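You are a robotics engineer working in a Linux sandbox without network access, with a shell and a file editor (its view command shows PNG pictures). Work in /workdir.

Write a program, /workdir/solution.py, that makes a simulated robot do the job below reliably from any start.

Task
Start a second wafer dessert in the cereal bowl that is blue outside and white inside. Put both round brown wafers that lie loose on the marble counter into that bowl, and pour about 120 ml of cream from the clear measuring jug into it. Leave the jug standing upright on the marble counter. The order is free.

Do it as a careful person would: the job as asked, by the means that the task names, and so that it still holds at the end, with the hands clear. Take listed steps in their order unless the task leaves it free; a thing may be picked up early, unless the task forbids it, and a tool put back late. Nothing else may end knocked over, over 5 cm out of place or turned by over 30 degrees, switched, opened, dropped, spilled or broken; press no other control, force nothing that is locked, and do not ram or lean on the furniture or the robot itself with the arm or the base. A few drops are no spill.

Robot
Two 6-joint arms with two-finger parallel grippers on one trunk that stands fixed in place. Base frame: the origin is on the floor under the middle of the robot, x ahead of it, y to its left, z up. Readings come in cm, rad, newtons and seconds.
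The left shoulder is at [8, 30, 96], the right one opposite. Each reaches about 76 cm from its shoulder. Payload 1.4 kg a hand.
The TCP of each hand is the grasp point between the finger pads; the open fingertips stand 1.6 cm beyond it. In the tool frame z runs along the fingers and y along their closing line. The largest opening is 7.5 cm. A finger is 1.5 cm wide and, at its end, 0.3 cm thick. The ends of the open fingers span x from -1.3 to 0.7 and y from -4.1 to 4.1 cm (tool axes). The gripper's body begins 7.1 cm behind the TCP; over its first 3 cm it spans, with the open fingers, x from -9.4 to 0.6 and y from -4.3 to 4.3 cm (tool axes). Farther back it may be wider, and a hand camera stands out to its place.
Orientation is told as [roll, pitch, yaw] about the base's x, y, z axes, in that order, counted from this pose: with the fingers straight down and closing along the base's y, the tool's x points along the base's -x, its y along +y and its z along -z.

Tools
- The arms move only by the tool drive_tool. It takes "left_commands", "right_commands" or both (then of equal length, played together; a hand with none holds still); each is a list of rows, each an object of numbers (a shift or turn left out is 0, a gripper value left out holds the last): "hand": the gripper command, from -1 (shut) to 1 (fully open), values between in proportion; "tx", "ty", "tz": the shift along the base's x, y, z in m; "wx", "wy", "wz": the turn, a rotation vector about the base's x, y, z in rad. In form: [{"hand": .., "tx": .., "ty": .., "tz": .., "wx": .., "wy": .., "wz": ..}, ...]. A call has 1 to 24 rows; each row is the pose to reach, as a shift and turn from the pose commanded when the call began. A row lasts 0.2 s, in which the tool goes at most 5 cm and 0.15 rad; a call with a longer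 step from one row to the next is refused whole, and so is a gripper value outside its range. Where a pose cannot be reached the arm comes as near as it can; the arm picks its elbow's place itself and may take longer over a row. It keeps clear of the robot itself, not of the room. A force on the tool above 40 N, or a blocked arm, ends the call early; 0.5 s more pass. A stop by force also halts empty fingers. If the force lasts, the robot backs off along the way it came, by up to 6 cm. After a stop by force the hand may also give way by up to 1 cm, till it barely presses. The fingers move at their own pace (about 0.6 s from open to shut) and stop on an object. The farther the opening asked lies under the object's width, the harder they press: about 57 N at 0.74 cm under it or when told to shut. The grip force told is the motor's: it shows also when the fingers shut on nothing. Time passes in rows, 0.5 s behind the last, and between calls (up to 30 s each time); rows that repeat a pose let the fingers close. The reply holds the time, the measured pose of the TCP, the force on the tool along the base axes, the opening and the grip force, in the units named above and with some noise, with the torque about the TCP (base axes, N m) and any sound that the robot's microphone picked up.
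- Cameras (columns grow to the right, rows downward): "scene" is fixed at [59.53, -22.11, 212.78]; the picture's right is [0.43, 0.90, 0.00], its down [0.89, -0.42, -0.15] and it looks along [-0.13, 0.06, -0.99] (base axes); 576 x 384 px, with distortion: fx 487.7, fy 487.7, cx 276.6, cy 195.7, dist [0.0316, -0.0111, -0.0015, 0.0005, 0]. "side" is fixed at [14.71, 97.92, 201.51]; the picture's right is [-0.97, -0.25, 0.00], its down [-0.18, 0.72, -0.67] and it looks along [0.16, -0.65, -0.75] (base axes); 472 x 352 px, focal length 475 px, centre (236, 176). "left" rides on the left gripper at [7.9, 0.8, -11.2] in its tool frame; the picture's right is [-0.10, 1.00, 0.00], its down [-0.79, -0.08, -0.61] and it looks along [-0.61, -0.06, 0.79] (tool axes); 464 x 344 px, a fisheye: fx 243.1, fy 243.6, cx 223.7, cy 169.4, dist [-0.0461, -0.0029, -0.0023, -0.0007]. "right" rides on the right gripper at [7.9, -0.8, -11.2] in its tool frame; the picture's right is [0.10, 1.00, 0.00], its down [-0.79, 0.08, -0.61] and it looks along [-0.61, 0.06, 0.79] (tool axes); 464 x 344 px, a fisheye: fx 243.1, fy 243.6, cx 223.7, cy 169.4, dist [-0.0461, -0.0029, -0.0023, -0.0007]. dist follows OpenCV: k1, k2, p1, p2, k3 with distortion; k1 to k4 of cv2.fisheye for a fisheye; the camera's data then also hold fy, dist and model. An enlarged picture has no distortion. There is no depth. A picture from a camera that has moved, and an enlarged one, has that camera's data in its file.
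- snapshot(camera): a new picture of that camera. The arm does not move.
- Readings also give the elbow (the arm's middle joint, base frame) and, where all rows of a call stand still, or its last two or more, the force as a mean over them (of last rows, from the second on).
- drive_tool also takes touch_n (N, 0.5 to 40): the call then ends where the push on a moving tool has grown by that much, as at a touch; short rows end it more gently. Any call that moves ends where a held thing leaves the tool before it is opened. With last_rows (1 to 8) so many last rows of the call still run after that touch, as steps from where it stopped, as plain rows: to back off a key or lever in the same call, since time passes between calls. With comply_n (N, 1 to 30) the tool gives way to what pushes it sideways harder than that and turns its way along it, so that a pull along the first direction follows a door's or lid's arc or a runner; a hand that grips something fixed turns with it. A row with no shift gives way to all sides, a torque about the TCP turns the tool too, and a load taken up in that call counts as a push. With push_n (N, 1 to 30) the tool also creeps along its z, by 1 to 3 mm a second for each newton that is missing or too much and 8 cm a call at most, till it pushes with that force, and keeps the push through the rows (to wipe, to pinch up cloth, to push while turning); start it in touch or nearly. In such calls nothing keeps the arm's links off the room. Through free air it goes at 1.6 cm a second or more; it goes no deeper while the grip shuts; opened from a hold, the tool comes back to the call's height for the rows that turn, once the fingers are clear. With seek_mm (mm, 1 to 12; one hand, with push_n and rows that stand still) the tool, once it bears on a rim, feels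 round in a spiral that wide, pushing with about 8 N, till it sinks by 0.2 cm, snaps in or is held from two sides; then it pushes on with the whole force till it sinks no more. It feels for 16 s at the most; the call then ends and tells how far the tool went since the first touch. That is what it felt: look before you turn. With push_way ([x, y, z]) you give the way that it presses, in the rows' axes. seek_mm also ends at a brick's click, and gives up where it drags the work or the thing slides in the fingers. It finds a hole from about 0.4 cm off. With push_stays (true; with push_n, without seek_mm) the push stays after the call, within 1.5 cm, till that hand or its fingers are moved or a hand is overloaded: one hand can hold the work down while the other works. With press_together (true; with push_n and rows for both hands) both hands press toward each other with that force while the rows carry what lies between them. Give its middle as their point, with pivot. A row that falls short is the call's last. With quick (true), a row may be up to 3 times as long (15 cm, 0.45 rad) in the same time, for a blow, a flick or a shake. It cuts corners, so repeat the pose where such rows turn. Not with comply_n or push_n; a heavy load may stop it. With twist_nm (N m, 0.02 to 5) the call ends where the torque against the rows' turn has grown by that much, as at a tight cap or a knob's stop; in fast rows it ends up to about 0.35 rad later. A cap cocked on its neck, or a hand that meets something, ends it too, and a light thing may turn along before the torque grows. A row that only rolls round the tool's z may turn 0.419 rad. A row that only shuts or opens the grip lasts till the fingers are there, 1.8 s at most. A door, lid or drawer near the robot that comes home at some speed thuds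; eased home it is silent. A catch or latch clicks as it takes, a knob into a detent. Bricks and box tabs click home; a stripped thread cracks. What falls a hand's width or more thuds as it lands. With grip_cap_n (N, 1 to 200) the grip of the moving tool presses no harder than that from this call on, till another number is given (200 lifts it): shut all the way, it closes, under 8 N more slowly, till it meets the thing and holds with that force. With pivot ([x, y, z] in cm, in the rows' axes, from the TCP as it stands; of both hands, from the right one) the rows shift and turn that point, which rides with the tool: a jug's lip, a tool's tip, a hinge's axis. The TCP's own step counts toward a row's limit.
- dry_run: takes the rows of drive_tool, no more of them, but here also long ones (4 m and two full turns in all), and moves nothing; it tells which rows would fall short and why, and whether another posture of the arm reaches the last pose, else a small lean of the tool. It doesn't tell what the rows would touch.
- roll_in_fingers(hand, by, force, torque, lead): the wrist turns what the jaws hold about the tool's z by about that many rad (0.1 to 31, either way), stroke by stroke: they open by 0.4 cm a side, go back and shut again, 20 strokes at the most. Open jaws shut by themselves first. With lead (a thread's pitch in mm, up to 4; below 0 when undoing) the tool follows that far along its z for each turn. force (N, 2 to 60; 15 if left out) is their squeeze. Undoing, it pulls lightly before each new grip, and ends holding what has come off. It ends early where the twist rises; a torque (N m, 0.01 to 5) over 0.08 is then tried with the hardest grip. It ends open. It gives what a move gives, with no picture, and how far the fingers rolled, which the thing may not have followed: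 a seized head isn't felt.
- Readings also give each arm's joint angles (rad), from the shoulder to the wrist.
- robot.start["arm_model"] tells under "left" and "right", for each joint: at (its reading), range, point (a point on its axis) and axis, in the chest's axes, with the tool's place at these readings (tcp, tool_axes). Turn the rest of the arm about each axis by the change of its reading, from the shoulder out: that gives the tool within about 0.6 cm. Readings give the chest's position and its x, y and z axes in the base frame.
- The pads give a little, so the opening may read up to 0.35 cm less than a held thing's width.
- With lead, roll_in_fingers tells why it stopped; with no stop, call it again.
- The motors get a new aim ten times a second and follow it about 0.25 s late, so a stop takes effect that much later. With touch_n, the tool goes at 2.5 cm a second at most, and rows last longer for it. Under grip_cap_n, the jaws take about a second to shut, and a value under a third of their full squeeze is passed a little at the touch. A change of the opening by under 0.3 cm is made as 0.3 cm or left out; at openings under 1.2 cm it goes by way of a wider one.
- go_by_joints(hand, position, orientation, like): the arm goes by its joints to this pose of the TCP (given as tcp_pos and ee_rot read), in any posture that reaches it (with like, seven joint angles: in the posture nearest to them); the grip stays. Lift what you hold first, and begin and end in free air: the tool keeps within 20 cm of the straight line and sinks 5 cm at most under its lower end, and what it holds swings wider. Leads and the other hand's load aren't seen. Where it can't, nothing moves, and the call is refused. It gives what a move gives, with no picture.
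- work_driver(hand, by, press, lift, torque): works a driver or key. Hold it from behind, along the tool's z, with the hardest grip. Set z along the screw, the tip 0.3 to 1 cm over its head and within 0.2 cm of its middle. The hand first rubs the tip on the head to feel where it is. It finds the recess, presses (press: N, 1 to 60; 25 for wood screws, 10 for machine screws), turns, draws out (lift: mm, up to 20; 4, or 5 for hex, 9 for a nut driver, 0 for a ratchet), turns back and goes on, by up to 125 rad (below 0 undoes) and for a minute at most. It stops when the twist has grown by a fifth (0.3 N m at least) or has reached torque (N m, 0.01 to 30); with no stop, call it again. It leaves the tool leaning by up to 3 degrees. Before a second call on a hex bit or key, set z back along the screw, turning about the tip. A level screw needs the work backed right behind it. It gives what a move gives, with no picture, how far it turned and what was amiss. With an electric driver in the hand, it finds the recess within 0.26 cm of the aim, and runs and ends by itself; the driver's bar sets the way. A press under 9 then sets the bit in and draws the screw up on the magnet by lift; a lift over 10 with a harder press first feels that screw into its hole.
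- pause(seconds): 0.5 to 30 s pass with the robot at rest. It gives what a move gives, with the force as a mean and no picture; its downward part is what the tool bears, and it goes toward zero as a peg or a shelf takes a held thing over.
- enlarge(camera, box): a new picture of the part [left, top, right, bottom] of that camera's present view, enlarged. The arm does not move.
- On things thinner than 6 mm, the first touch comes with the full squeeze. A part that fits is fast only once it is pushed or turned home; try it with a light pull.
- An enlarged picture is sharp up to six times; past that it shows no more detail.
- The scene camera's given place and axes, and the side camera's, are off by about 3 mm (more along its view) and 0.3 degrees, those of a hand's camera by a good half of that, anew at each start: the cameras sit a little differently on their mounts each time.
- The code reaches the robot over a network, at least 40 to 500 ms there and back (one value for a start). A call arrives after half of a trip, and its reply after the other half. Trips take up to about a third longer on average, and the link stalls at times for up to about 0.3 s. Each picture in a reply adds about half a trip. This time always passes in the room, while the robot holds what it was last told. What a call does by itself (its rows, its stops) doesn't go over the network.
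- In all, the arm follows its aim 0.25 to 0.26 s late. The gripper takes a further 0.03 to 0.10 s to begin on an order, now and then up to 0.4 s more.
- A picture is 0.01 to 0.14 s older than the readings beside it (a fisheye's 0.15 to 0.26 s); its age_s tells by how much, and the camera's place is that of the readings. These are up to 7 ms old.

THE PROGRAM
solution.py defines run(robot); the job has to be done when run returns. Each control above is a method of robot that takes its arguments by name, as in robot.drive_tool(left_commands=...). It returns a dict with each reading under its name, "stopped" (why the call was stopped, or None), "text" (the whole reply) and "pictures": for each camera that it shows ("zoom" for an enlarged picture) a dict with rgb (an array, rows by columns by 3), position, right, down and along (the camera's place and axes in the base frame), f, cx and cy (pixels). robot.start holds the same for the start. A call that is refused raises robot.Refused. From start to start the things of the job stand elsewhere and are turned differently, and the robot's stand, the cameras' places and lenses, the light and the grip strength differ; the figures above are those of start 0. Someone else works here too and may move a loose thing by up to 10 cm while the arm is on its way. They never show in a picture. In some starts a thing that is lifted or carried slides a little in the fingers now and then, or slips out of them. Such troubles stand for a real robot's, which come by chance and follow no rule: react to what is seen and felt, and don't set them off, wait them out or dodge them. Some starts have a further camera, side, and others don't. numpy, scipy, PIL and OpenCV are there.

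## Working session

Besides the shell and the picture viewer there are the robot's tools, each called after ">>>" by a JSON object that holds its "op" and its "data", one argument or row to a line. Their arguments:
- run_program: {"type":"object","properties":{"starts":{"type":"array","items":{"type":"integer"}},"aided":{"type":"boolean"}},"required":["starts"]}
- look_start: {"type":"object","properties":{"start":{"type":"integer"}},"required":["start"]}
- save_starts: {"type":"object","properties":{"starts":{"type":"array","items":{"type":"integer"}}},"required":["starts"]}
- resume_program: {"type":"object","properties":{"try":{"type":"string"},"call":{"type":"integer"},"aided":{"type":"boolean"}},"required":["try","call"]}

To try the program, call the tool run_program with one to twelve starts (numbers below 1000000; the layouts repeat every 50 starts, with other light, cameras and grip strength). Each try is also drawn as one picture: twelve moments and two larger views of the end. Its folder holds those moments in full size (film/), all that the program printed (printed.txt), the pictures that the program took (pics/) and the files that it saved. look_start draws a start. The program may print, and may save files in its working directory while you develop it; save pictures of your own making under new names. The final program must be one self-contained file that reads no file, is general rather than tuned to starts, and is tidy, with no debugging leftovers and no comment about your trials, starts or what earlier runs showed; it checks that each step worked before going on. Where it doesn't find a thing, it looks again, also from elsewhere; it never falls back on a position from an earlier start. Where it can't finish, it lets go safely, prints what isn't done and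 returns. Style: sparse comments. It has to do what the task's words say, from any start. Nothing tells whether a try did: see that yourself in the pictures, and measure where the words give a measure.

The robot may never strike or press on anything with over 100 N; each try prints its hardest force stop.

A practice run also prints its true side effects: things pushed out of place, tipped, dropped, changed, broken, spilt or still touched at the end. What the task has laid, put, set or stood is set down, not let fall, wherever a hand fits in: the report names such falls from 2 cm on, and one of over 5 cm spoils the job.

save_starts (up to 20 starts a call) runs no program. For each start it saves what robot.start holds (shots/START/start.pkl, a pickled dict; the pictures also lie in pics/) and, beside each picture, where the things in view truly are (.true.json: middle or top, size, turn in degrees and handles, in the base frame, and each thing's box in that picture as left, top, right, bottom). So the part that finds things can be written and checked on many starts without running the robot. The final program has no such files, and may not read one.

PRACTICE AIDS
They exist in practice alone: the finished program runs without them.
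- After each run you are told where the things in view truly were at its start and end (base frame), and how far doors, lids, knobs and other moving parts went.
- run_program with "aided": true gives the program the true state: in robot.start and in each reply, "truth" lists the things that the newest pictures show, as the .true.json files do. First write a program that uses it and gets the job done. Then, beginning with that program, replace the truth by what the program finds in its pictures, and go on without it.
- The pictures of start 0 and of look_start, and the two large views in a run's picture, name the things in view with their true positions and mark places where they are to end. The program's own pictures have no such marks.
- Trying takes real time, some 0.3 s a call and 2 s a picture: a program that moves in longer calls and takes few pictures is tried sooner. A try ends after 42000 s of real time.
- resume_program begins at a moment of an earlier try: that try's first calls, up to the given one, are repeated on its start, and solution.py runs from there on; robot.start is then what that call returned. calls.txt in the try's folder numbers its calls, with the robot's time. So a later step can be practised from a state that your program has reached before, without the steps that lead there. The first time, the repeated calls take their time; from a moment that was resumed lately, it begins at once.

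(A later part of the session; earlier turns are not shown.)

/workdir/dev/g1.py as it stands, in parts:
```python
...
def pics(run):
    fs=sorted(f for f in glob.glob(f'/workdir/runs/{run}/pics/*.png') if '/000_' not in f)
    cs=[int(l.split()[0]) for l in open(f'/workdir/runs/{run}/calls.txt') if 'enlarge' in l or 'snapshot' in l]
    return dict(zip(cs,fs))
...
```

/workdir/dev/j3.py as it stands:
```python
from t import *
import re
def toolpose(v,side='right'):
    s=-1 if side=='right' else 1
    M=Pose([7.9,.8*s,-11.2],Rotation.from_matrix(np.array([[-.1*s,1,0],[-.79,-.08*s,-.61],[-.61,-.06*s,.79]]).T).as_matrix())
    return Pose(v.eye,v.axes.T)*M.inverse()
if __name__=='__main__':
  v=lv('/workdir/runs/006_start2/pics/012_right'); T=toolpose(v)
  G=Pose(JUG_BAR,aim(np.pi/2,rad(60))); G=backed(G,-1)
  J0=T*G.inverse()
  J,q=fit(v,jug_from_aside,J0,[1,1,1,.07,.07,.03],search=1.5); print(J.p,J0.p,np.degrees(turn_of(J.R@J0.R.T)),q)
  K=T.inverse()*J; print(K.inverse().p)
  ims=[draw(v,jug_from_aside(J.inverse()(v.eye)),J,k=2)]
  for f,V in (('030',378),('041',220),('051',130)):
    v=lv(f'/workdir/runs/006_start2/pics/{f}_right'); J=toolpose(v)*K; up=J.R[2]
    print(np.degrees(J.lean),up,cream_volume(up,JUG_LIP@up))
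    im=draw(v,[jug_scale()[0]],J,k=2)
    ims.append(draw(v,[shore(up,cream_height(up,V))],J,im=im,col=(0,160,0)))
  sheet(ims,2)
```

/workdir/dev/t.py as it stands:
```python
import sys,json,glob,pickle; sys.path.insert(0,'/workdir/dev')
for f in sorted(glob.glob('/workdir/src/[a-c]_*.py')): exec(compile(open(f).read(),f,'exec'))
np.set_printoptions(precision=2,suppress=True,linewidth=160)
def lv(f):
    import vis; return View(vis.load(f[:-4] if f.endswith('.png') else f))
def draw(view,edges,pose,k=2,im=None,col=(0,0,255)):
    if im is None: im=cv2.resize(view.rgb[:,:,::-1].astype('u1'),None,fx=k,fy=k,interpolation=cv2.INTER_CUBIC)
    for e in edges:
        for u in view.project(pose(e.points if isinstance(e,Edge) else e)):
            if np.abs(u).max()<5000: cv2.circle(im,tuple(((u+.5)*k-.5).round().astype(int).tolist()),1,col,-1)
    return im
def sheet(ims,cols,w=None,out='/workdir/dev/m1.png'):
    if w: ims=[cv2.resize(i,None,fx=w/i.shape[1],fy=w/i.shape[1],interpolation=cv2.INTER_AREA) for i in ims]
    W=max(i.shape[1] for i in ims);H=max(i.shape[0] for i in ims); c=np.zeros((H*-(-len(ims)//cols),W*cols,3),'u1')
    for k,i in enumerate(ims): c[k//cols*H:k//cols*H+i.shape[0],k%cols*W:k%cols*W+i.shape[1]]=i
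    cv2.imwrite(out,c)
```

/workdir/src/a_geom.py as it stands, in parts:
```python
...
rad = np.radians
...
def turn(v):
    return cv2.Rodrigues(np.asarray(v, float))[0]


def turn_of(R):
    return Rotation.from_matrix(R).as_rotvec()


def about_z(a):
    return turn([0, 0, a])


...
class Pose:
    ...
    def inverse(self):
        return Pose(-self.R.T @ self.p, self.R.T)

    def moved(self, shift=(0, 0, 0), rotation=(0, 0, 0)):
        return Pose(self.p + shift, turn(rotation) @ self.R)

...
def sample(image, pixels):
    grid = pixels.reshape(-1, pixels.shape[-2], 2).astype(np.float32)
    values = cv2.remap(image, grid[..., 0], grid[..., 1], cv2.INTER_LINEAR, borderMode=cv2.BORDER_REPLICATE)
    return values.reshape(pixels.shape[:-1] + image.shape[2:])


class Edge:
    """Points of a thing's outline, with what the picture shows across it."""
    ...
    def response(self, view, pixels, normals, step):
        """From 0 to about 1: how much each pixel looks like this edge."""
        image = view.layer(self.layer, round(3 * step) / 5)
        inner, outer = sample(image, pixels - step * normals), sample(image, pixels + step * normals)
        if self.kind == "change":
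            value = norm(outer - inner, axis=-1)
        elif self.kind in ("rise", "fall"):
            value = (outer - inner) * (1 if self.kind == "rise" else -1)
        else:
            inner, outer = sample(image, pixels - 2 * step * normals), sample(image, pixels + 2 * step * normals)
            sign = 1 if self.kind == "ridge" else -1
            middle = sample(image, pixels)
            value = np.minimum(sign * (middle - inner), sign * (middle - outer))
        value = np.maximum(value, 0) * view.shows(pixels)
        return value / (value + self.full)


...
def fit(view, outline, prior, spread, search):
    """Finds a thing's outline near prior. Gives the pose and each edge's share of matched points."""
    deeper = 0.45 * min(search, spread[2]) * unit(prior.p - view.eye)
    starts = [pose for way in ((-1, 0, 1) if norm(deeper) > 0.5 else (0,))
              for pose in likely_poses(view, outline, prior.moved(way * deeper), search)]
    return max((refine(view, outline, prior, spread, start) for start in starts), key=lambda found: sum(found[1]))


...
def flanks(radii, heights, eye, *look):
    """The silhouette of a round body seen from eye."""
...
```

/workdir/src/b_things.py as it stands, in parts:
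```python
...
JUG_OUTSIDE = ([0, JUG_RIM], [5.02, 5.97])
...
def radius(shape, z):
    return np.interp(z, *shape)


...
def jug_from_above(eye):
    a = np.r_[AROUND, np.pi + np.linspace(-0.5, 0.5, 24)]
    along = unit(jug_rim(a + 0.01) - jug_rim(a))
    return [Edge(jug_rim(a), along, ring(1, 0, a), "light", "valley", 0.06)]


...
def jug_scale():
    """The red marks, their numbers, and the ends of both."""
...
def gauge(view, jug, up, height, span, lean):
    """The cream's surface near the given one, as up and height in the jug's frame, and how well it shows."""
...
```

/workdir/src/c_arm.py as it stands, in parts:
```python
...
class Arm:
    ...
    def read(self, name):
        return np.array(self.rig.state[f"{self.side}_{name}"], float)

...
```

View /workdir/dev/m2.png

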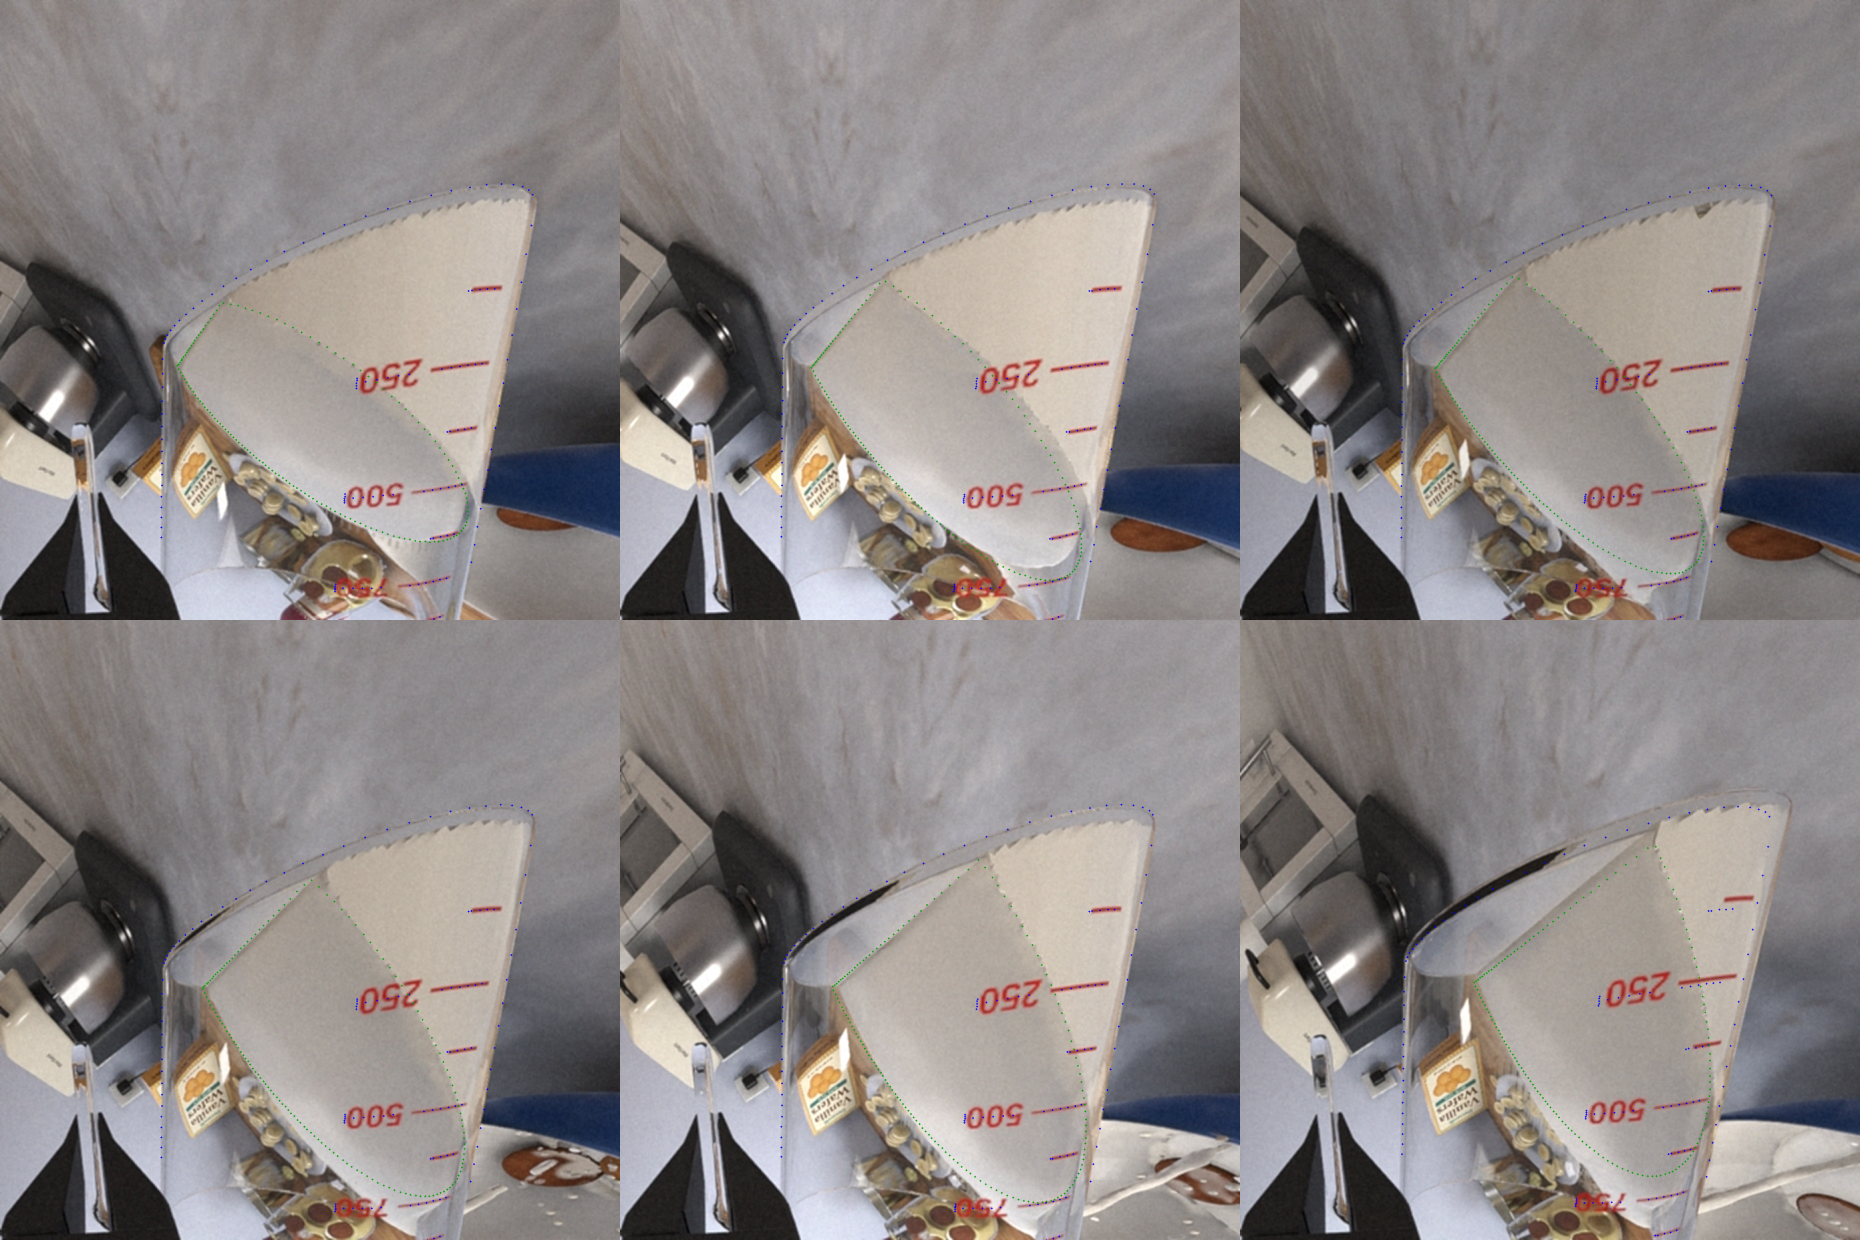

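View /workdir/dev/m1.png

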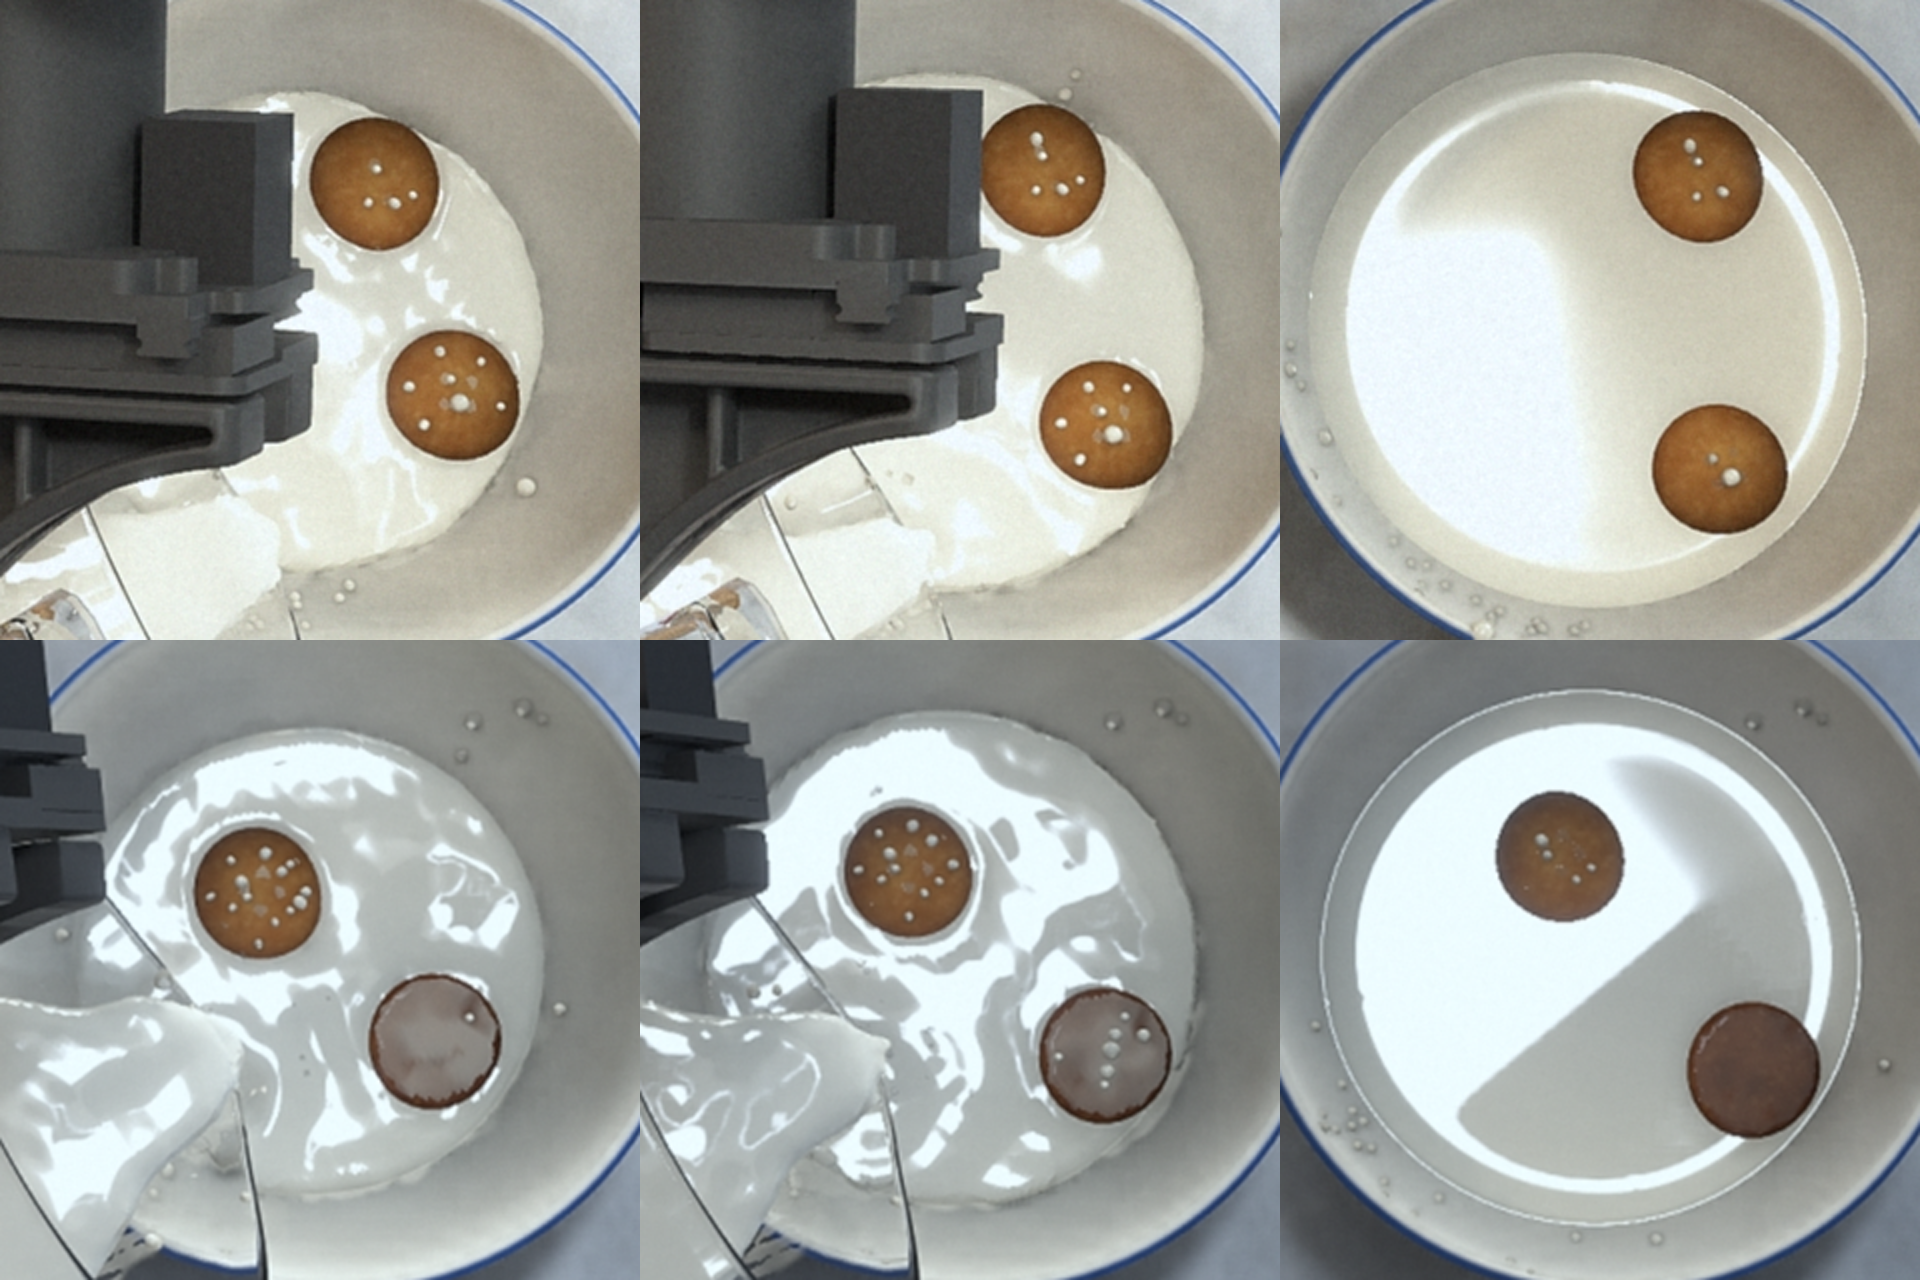

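```bash
cd /workdir
python3 - <<'E'
import sys; sys.path.insert(0,'/workdir/dev')
from t import *
from g1 import pics
A=pics('013_start0');B=pics('013_start6')
ims=[]
for f,p,y,r in ((A[64],[46.31,-23.8,90.27],5.6,[-1.97,-.81,0]),(B[57],[59.47,-11.15,91.18],76.8,[2.94,-.22,0]),(B[73],[59.08,-10.55,91.84],117.6,[1.2,-2.4,0])):
    v=lv(f); J=Pose(p,turn(rad(r))@about_z(rad(y))); print(J.inverse()(v.eye))
    ims.append(draw(v,jug_from_above(None),J))
ims+=[cv2.resize(cv2.imread(f),None,fx=2,fy=2) for f in (A[68],B[62],B[77]) ] if 0 else []
print(sorted(B))
fs=[f for f in list(A.values())+list(B.values()) if 'right' in f]
ims+=[cv2.resize(cv2.imread(f),None,fx=2,fy=2) for f in (fs[0],fs[-2],fs[-1])]
sheet(ims,3,620)
E
```

```text
[-15.41 -10.98  17.59]
[-9.45 17.03 14.38]
[11.3  14.95 17.05]
[5, 6, 7, 9, 11, 16, 19, 21, 23, 31, 33, 36, 39, 42, 44, 48, 55, 57, 62, 70, 71, 73, 77, 85, 86, 88, 91, 96, 97, 111, 112, 114, 115, 117, 118, 120, 121, 123, 124, 126, 127, 129, 130, 132, 133, 135, 136, 138, 139, 141, 142, 144, 145, 147, 148, 160, 161, 165]
```

View /workdir/dev/m1.png

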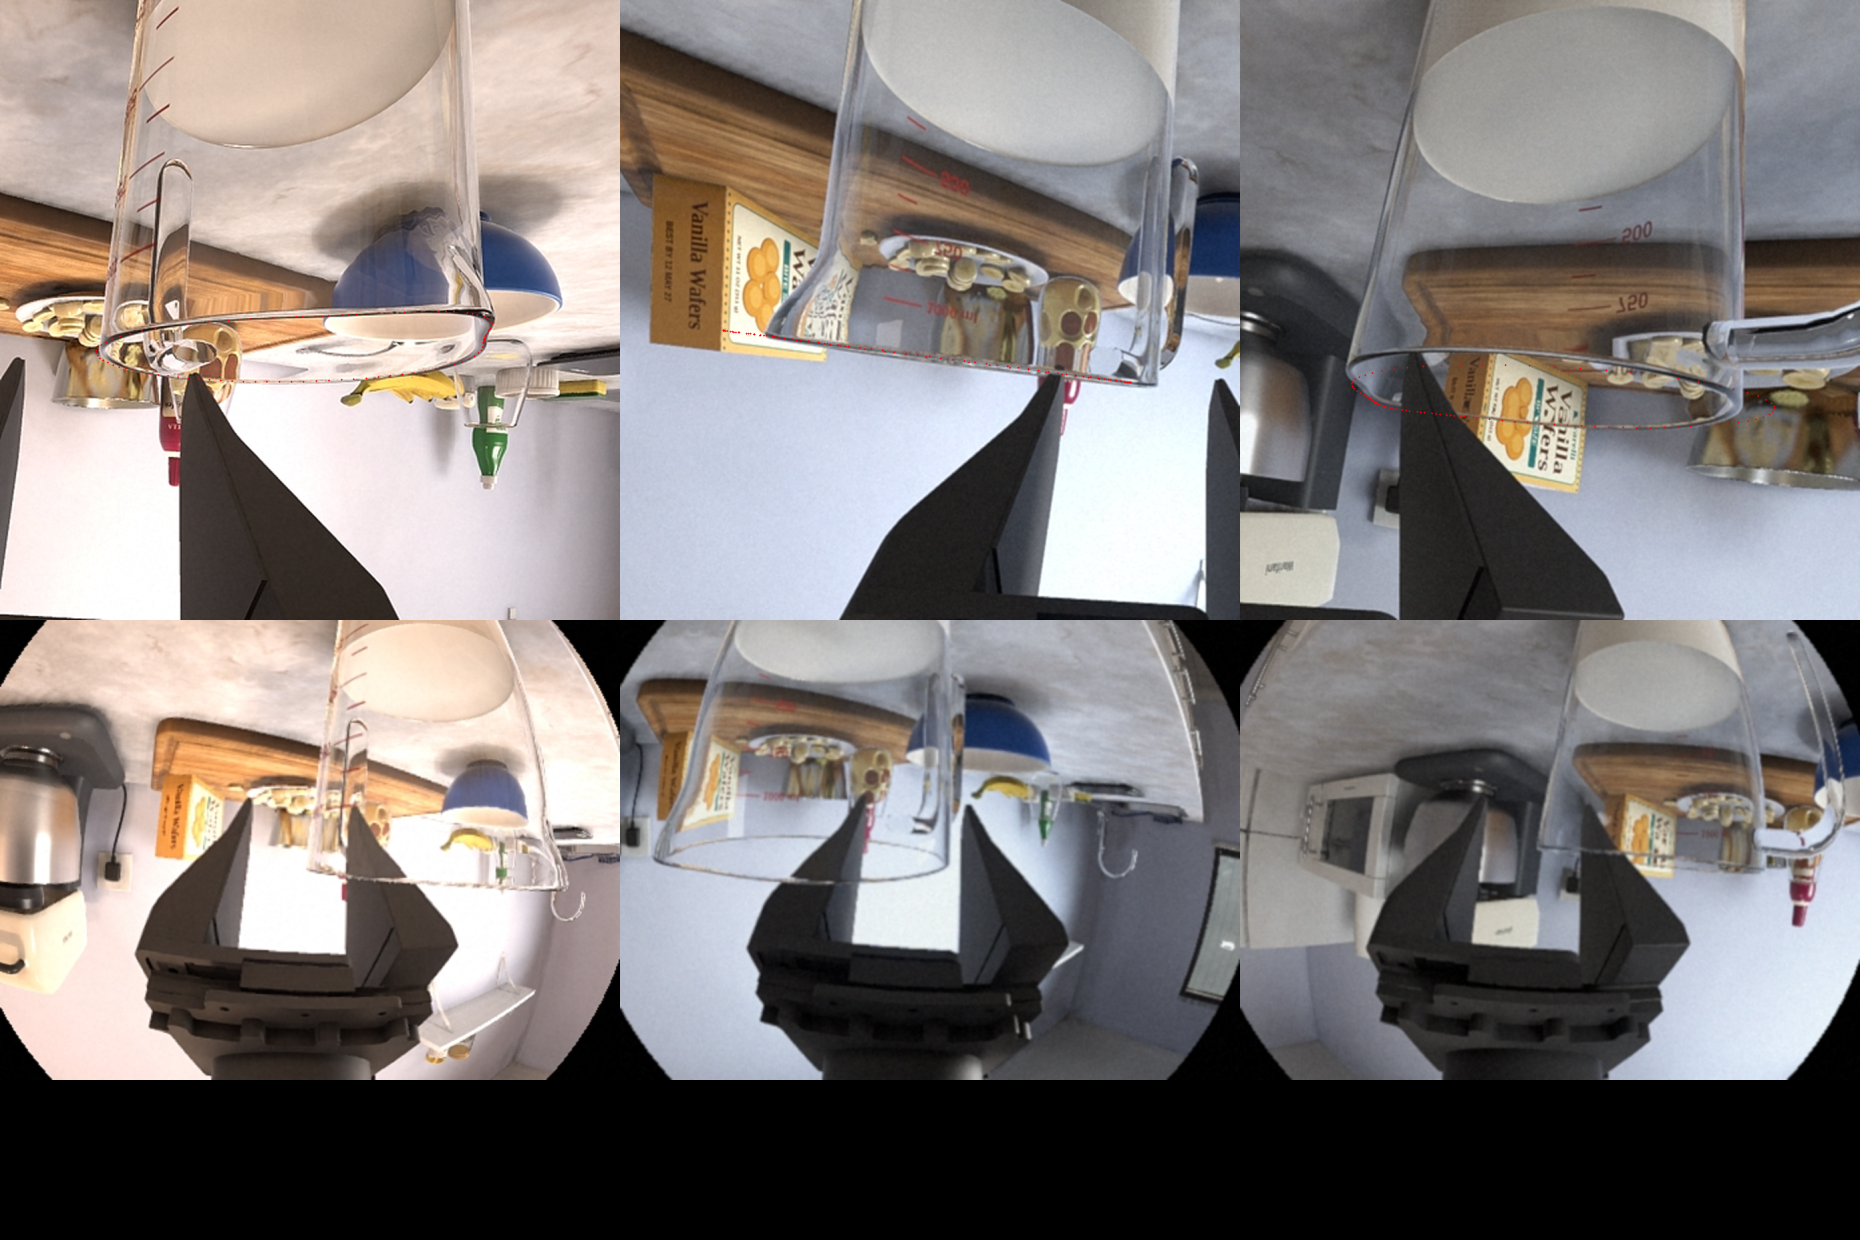

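```bash
cd /workdir; python3 - <<'E'
s=open('src/a_geom.py').read()
s=s.replace('''            sign = 1 if self.kind == "ridge" else -1
            middle = sample(image, pixels)
            value = np.minimum(sign * (middle - inner), sign * (middle - outer))
''','''            middle = sample(image, pixels)
            ridge, valley = middle - np.maximum(inner, outer), np.minimum(inner, outer) - middle
            value = {"ridge": ridge, "valley": valley, "line": np.maximum(ridge, valley)}[self.kind]
''')
open('src/a_geom.py','w').write(s)
E
cat > dev/k3.py <<'E'
from t import *
from g1 import pics
A=pics('013_start0');B=pics('013_start6')
def o1(eye):
    z=np.linspace(5,14,16); rim=jug_from_above(eye)[0]
    rim=Edge(rim.points,rim.along,rim.outward,'light','line',.06)
    return [rim,flanks(radius(JUG_OUTSIDE,z),z,eye,'colour','change',.1)]
def o2(eye):
    return o1(eye)+jug_scale()[:2]
def o3(eye):
    z=np.linspace(5,14,16); rim=jug_from_above(eye)[0]
    rim=Edge(rim.points,rim.along,rim.outward,'light','line',.06,.05)
    return [rim,flanks(radius(JUG_OUTSIDE,z)-.05,z,eye,'light','line',.04,.05)]+jug_scale()[:2]
ims=[]
for o in (o1,o2,o3):
  for f,p,y in ((A[64],[46.68,-22.99,90],5.6),(B[57],[59.41,-11.19,90],76.8),(B[73],[59.36,-11.8,90],117.6)):
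    v=lv(f); J=Pose(p,about_z(rad(y))); rng=np.random.default_rng(1); out=[]
    for i in range(8):
        e=J.moved(rng.normal(0,.7,3)*(i>0),rng.normal(0,.02,3)*(i>0)*[1,1,0])
        g,sh=fit(v,o,e,[2,2,2,.07,.07,.04],3); out.append(np.r_[g([0,0,13.5]),np.degrees(turn_of(g.R@J.R.T)),sh])
        if i==0: ims.append(draw(v,o(g.inverse()(v.eye)),g)[:750])
    print(o.__name__,np.mean(out,0),np.std(out,0)[:6])
sheet(ims,3,620)
E
python3 dev/k3.py
```

```text
o1 [ 46.05 -23.14 103.73  -1.64  -0.68  -0.18   0.89   0.84] [0.74 0.36 0.14 0.15 0.46 0.58]
o1 [ 59.2  -10.9  104.7    2.76  -0.41   0.     0.92   0.91] [0.53 0.33 0.02 0.06 0.05 0.  ]
o1 [ 59.4  -11.46 105.1    2.88  -3.78   0.66   0.65   0.86] [0.71 0.3  0.09 0.93 1.16 0.51]
o2 [ 46.31 -23.   103.93  -1.42  -0.97  -0.41   0.83   0.89   0.66   0.59] [0.04 0.18 0.63 0.52 0.39 0.58]
o2 [ 59.09 -11.02 104.73   2.88  -0.96  -0.15   0.85   0.84   0.59   0.68] [0.36 0.21 0.03 0.1  0.33 0.09]
o2 [ 60.05 -11.68 105.14   2.55  -2.58   0.48   0.48   0.89   0.6    0.51] [0.27 0.18 0.11 0.91 1.02 0.63]
o3 [ 46.18 -23.1  103.74  -1.29  -0.45   0.02   0.86   0.64   0.7    0.56] [0.26 0.09 0.14 0.88 0.82 0.39]
o3 [ 59.3  -10.98 104.72   2.91  -0.7   -0.09   0.9    0.79   0.49   0.71] [0.35 0.19 0.02 0.04 0.17 0.07]
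o3 [ 59.98 -11.6  105.16   2.63  -2.61   0.78   0.52   0.8    0.56   0.46] [0.36 0.24 0.11 0.77 1.   0.43]
```

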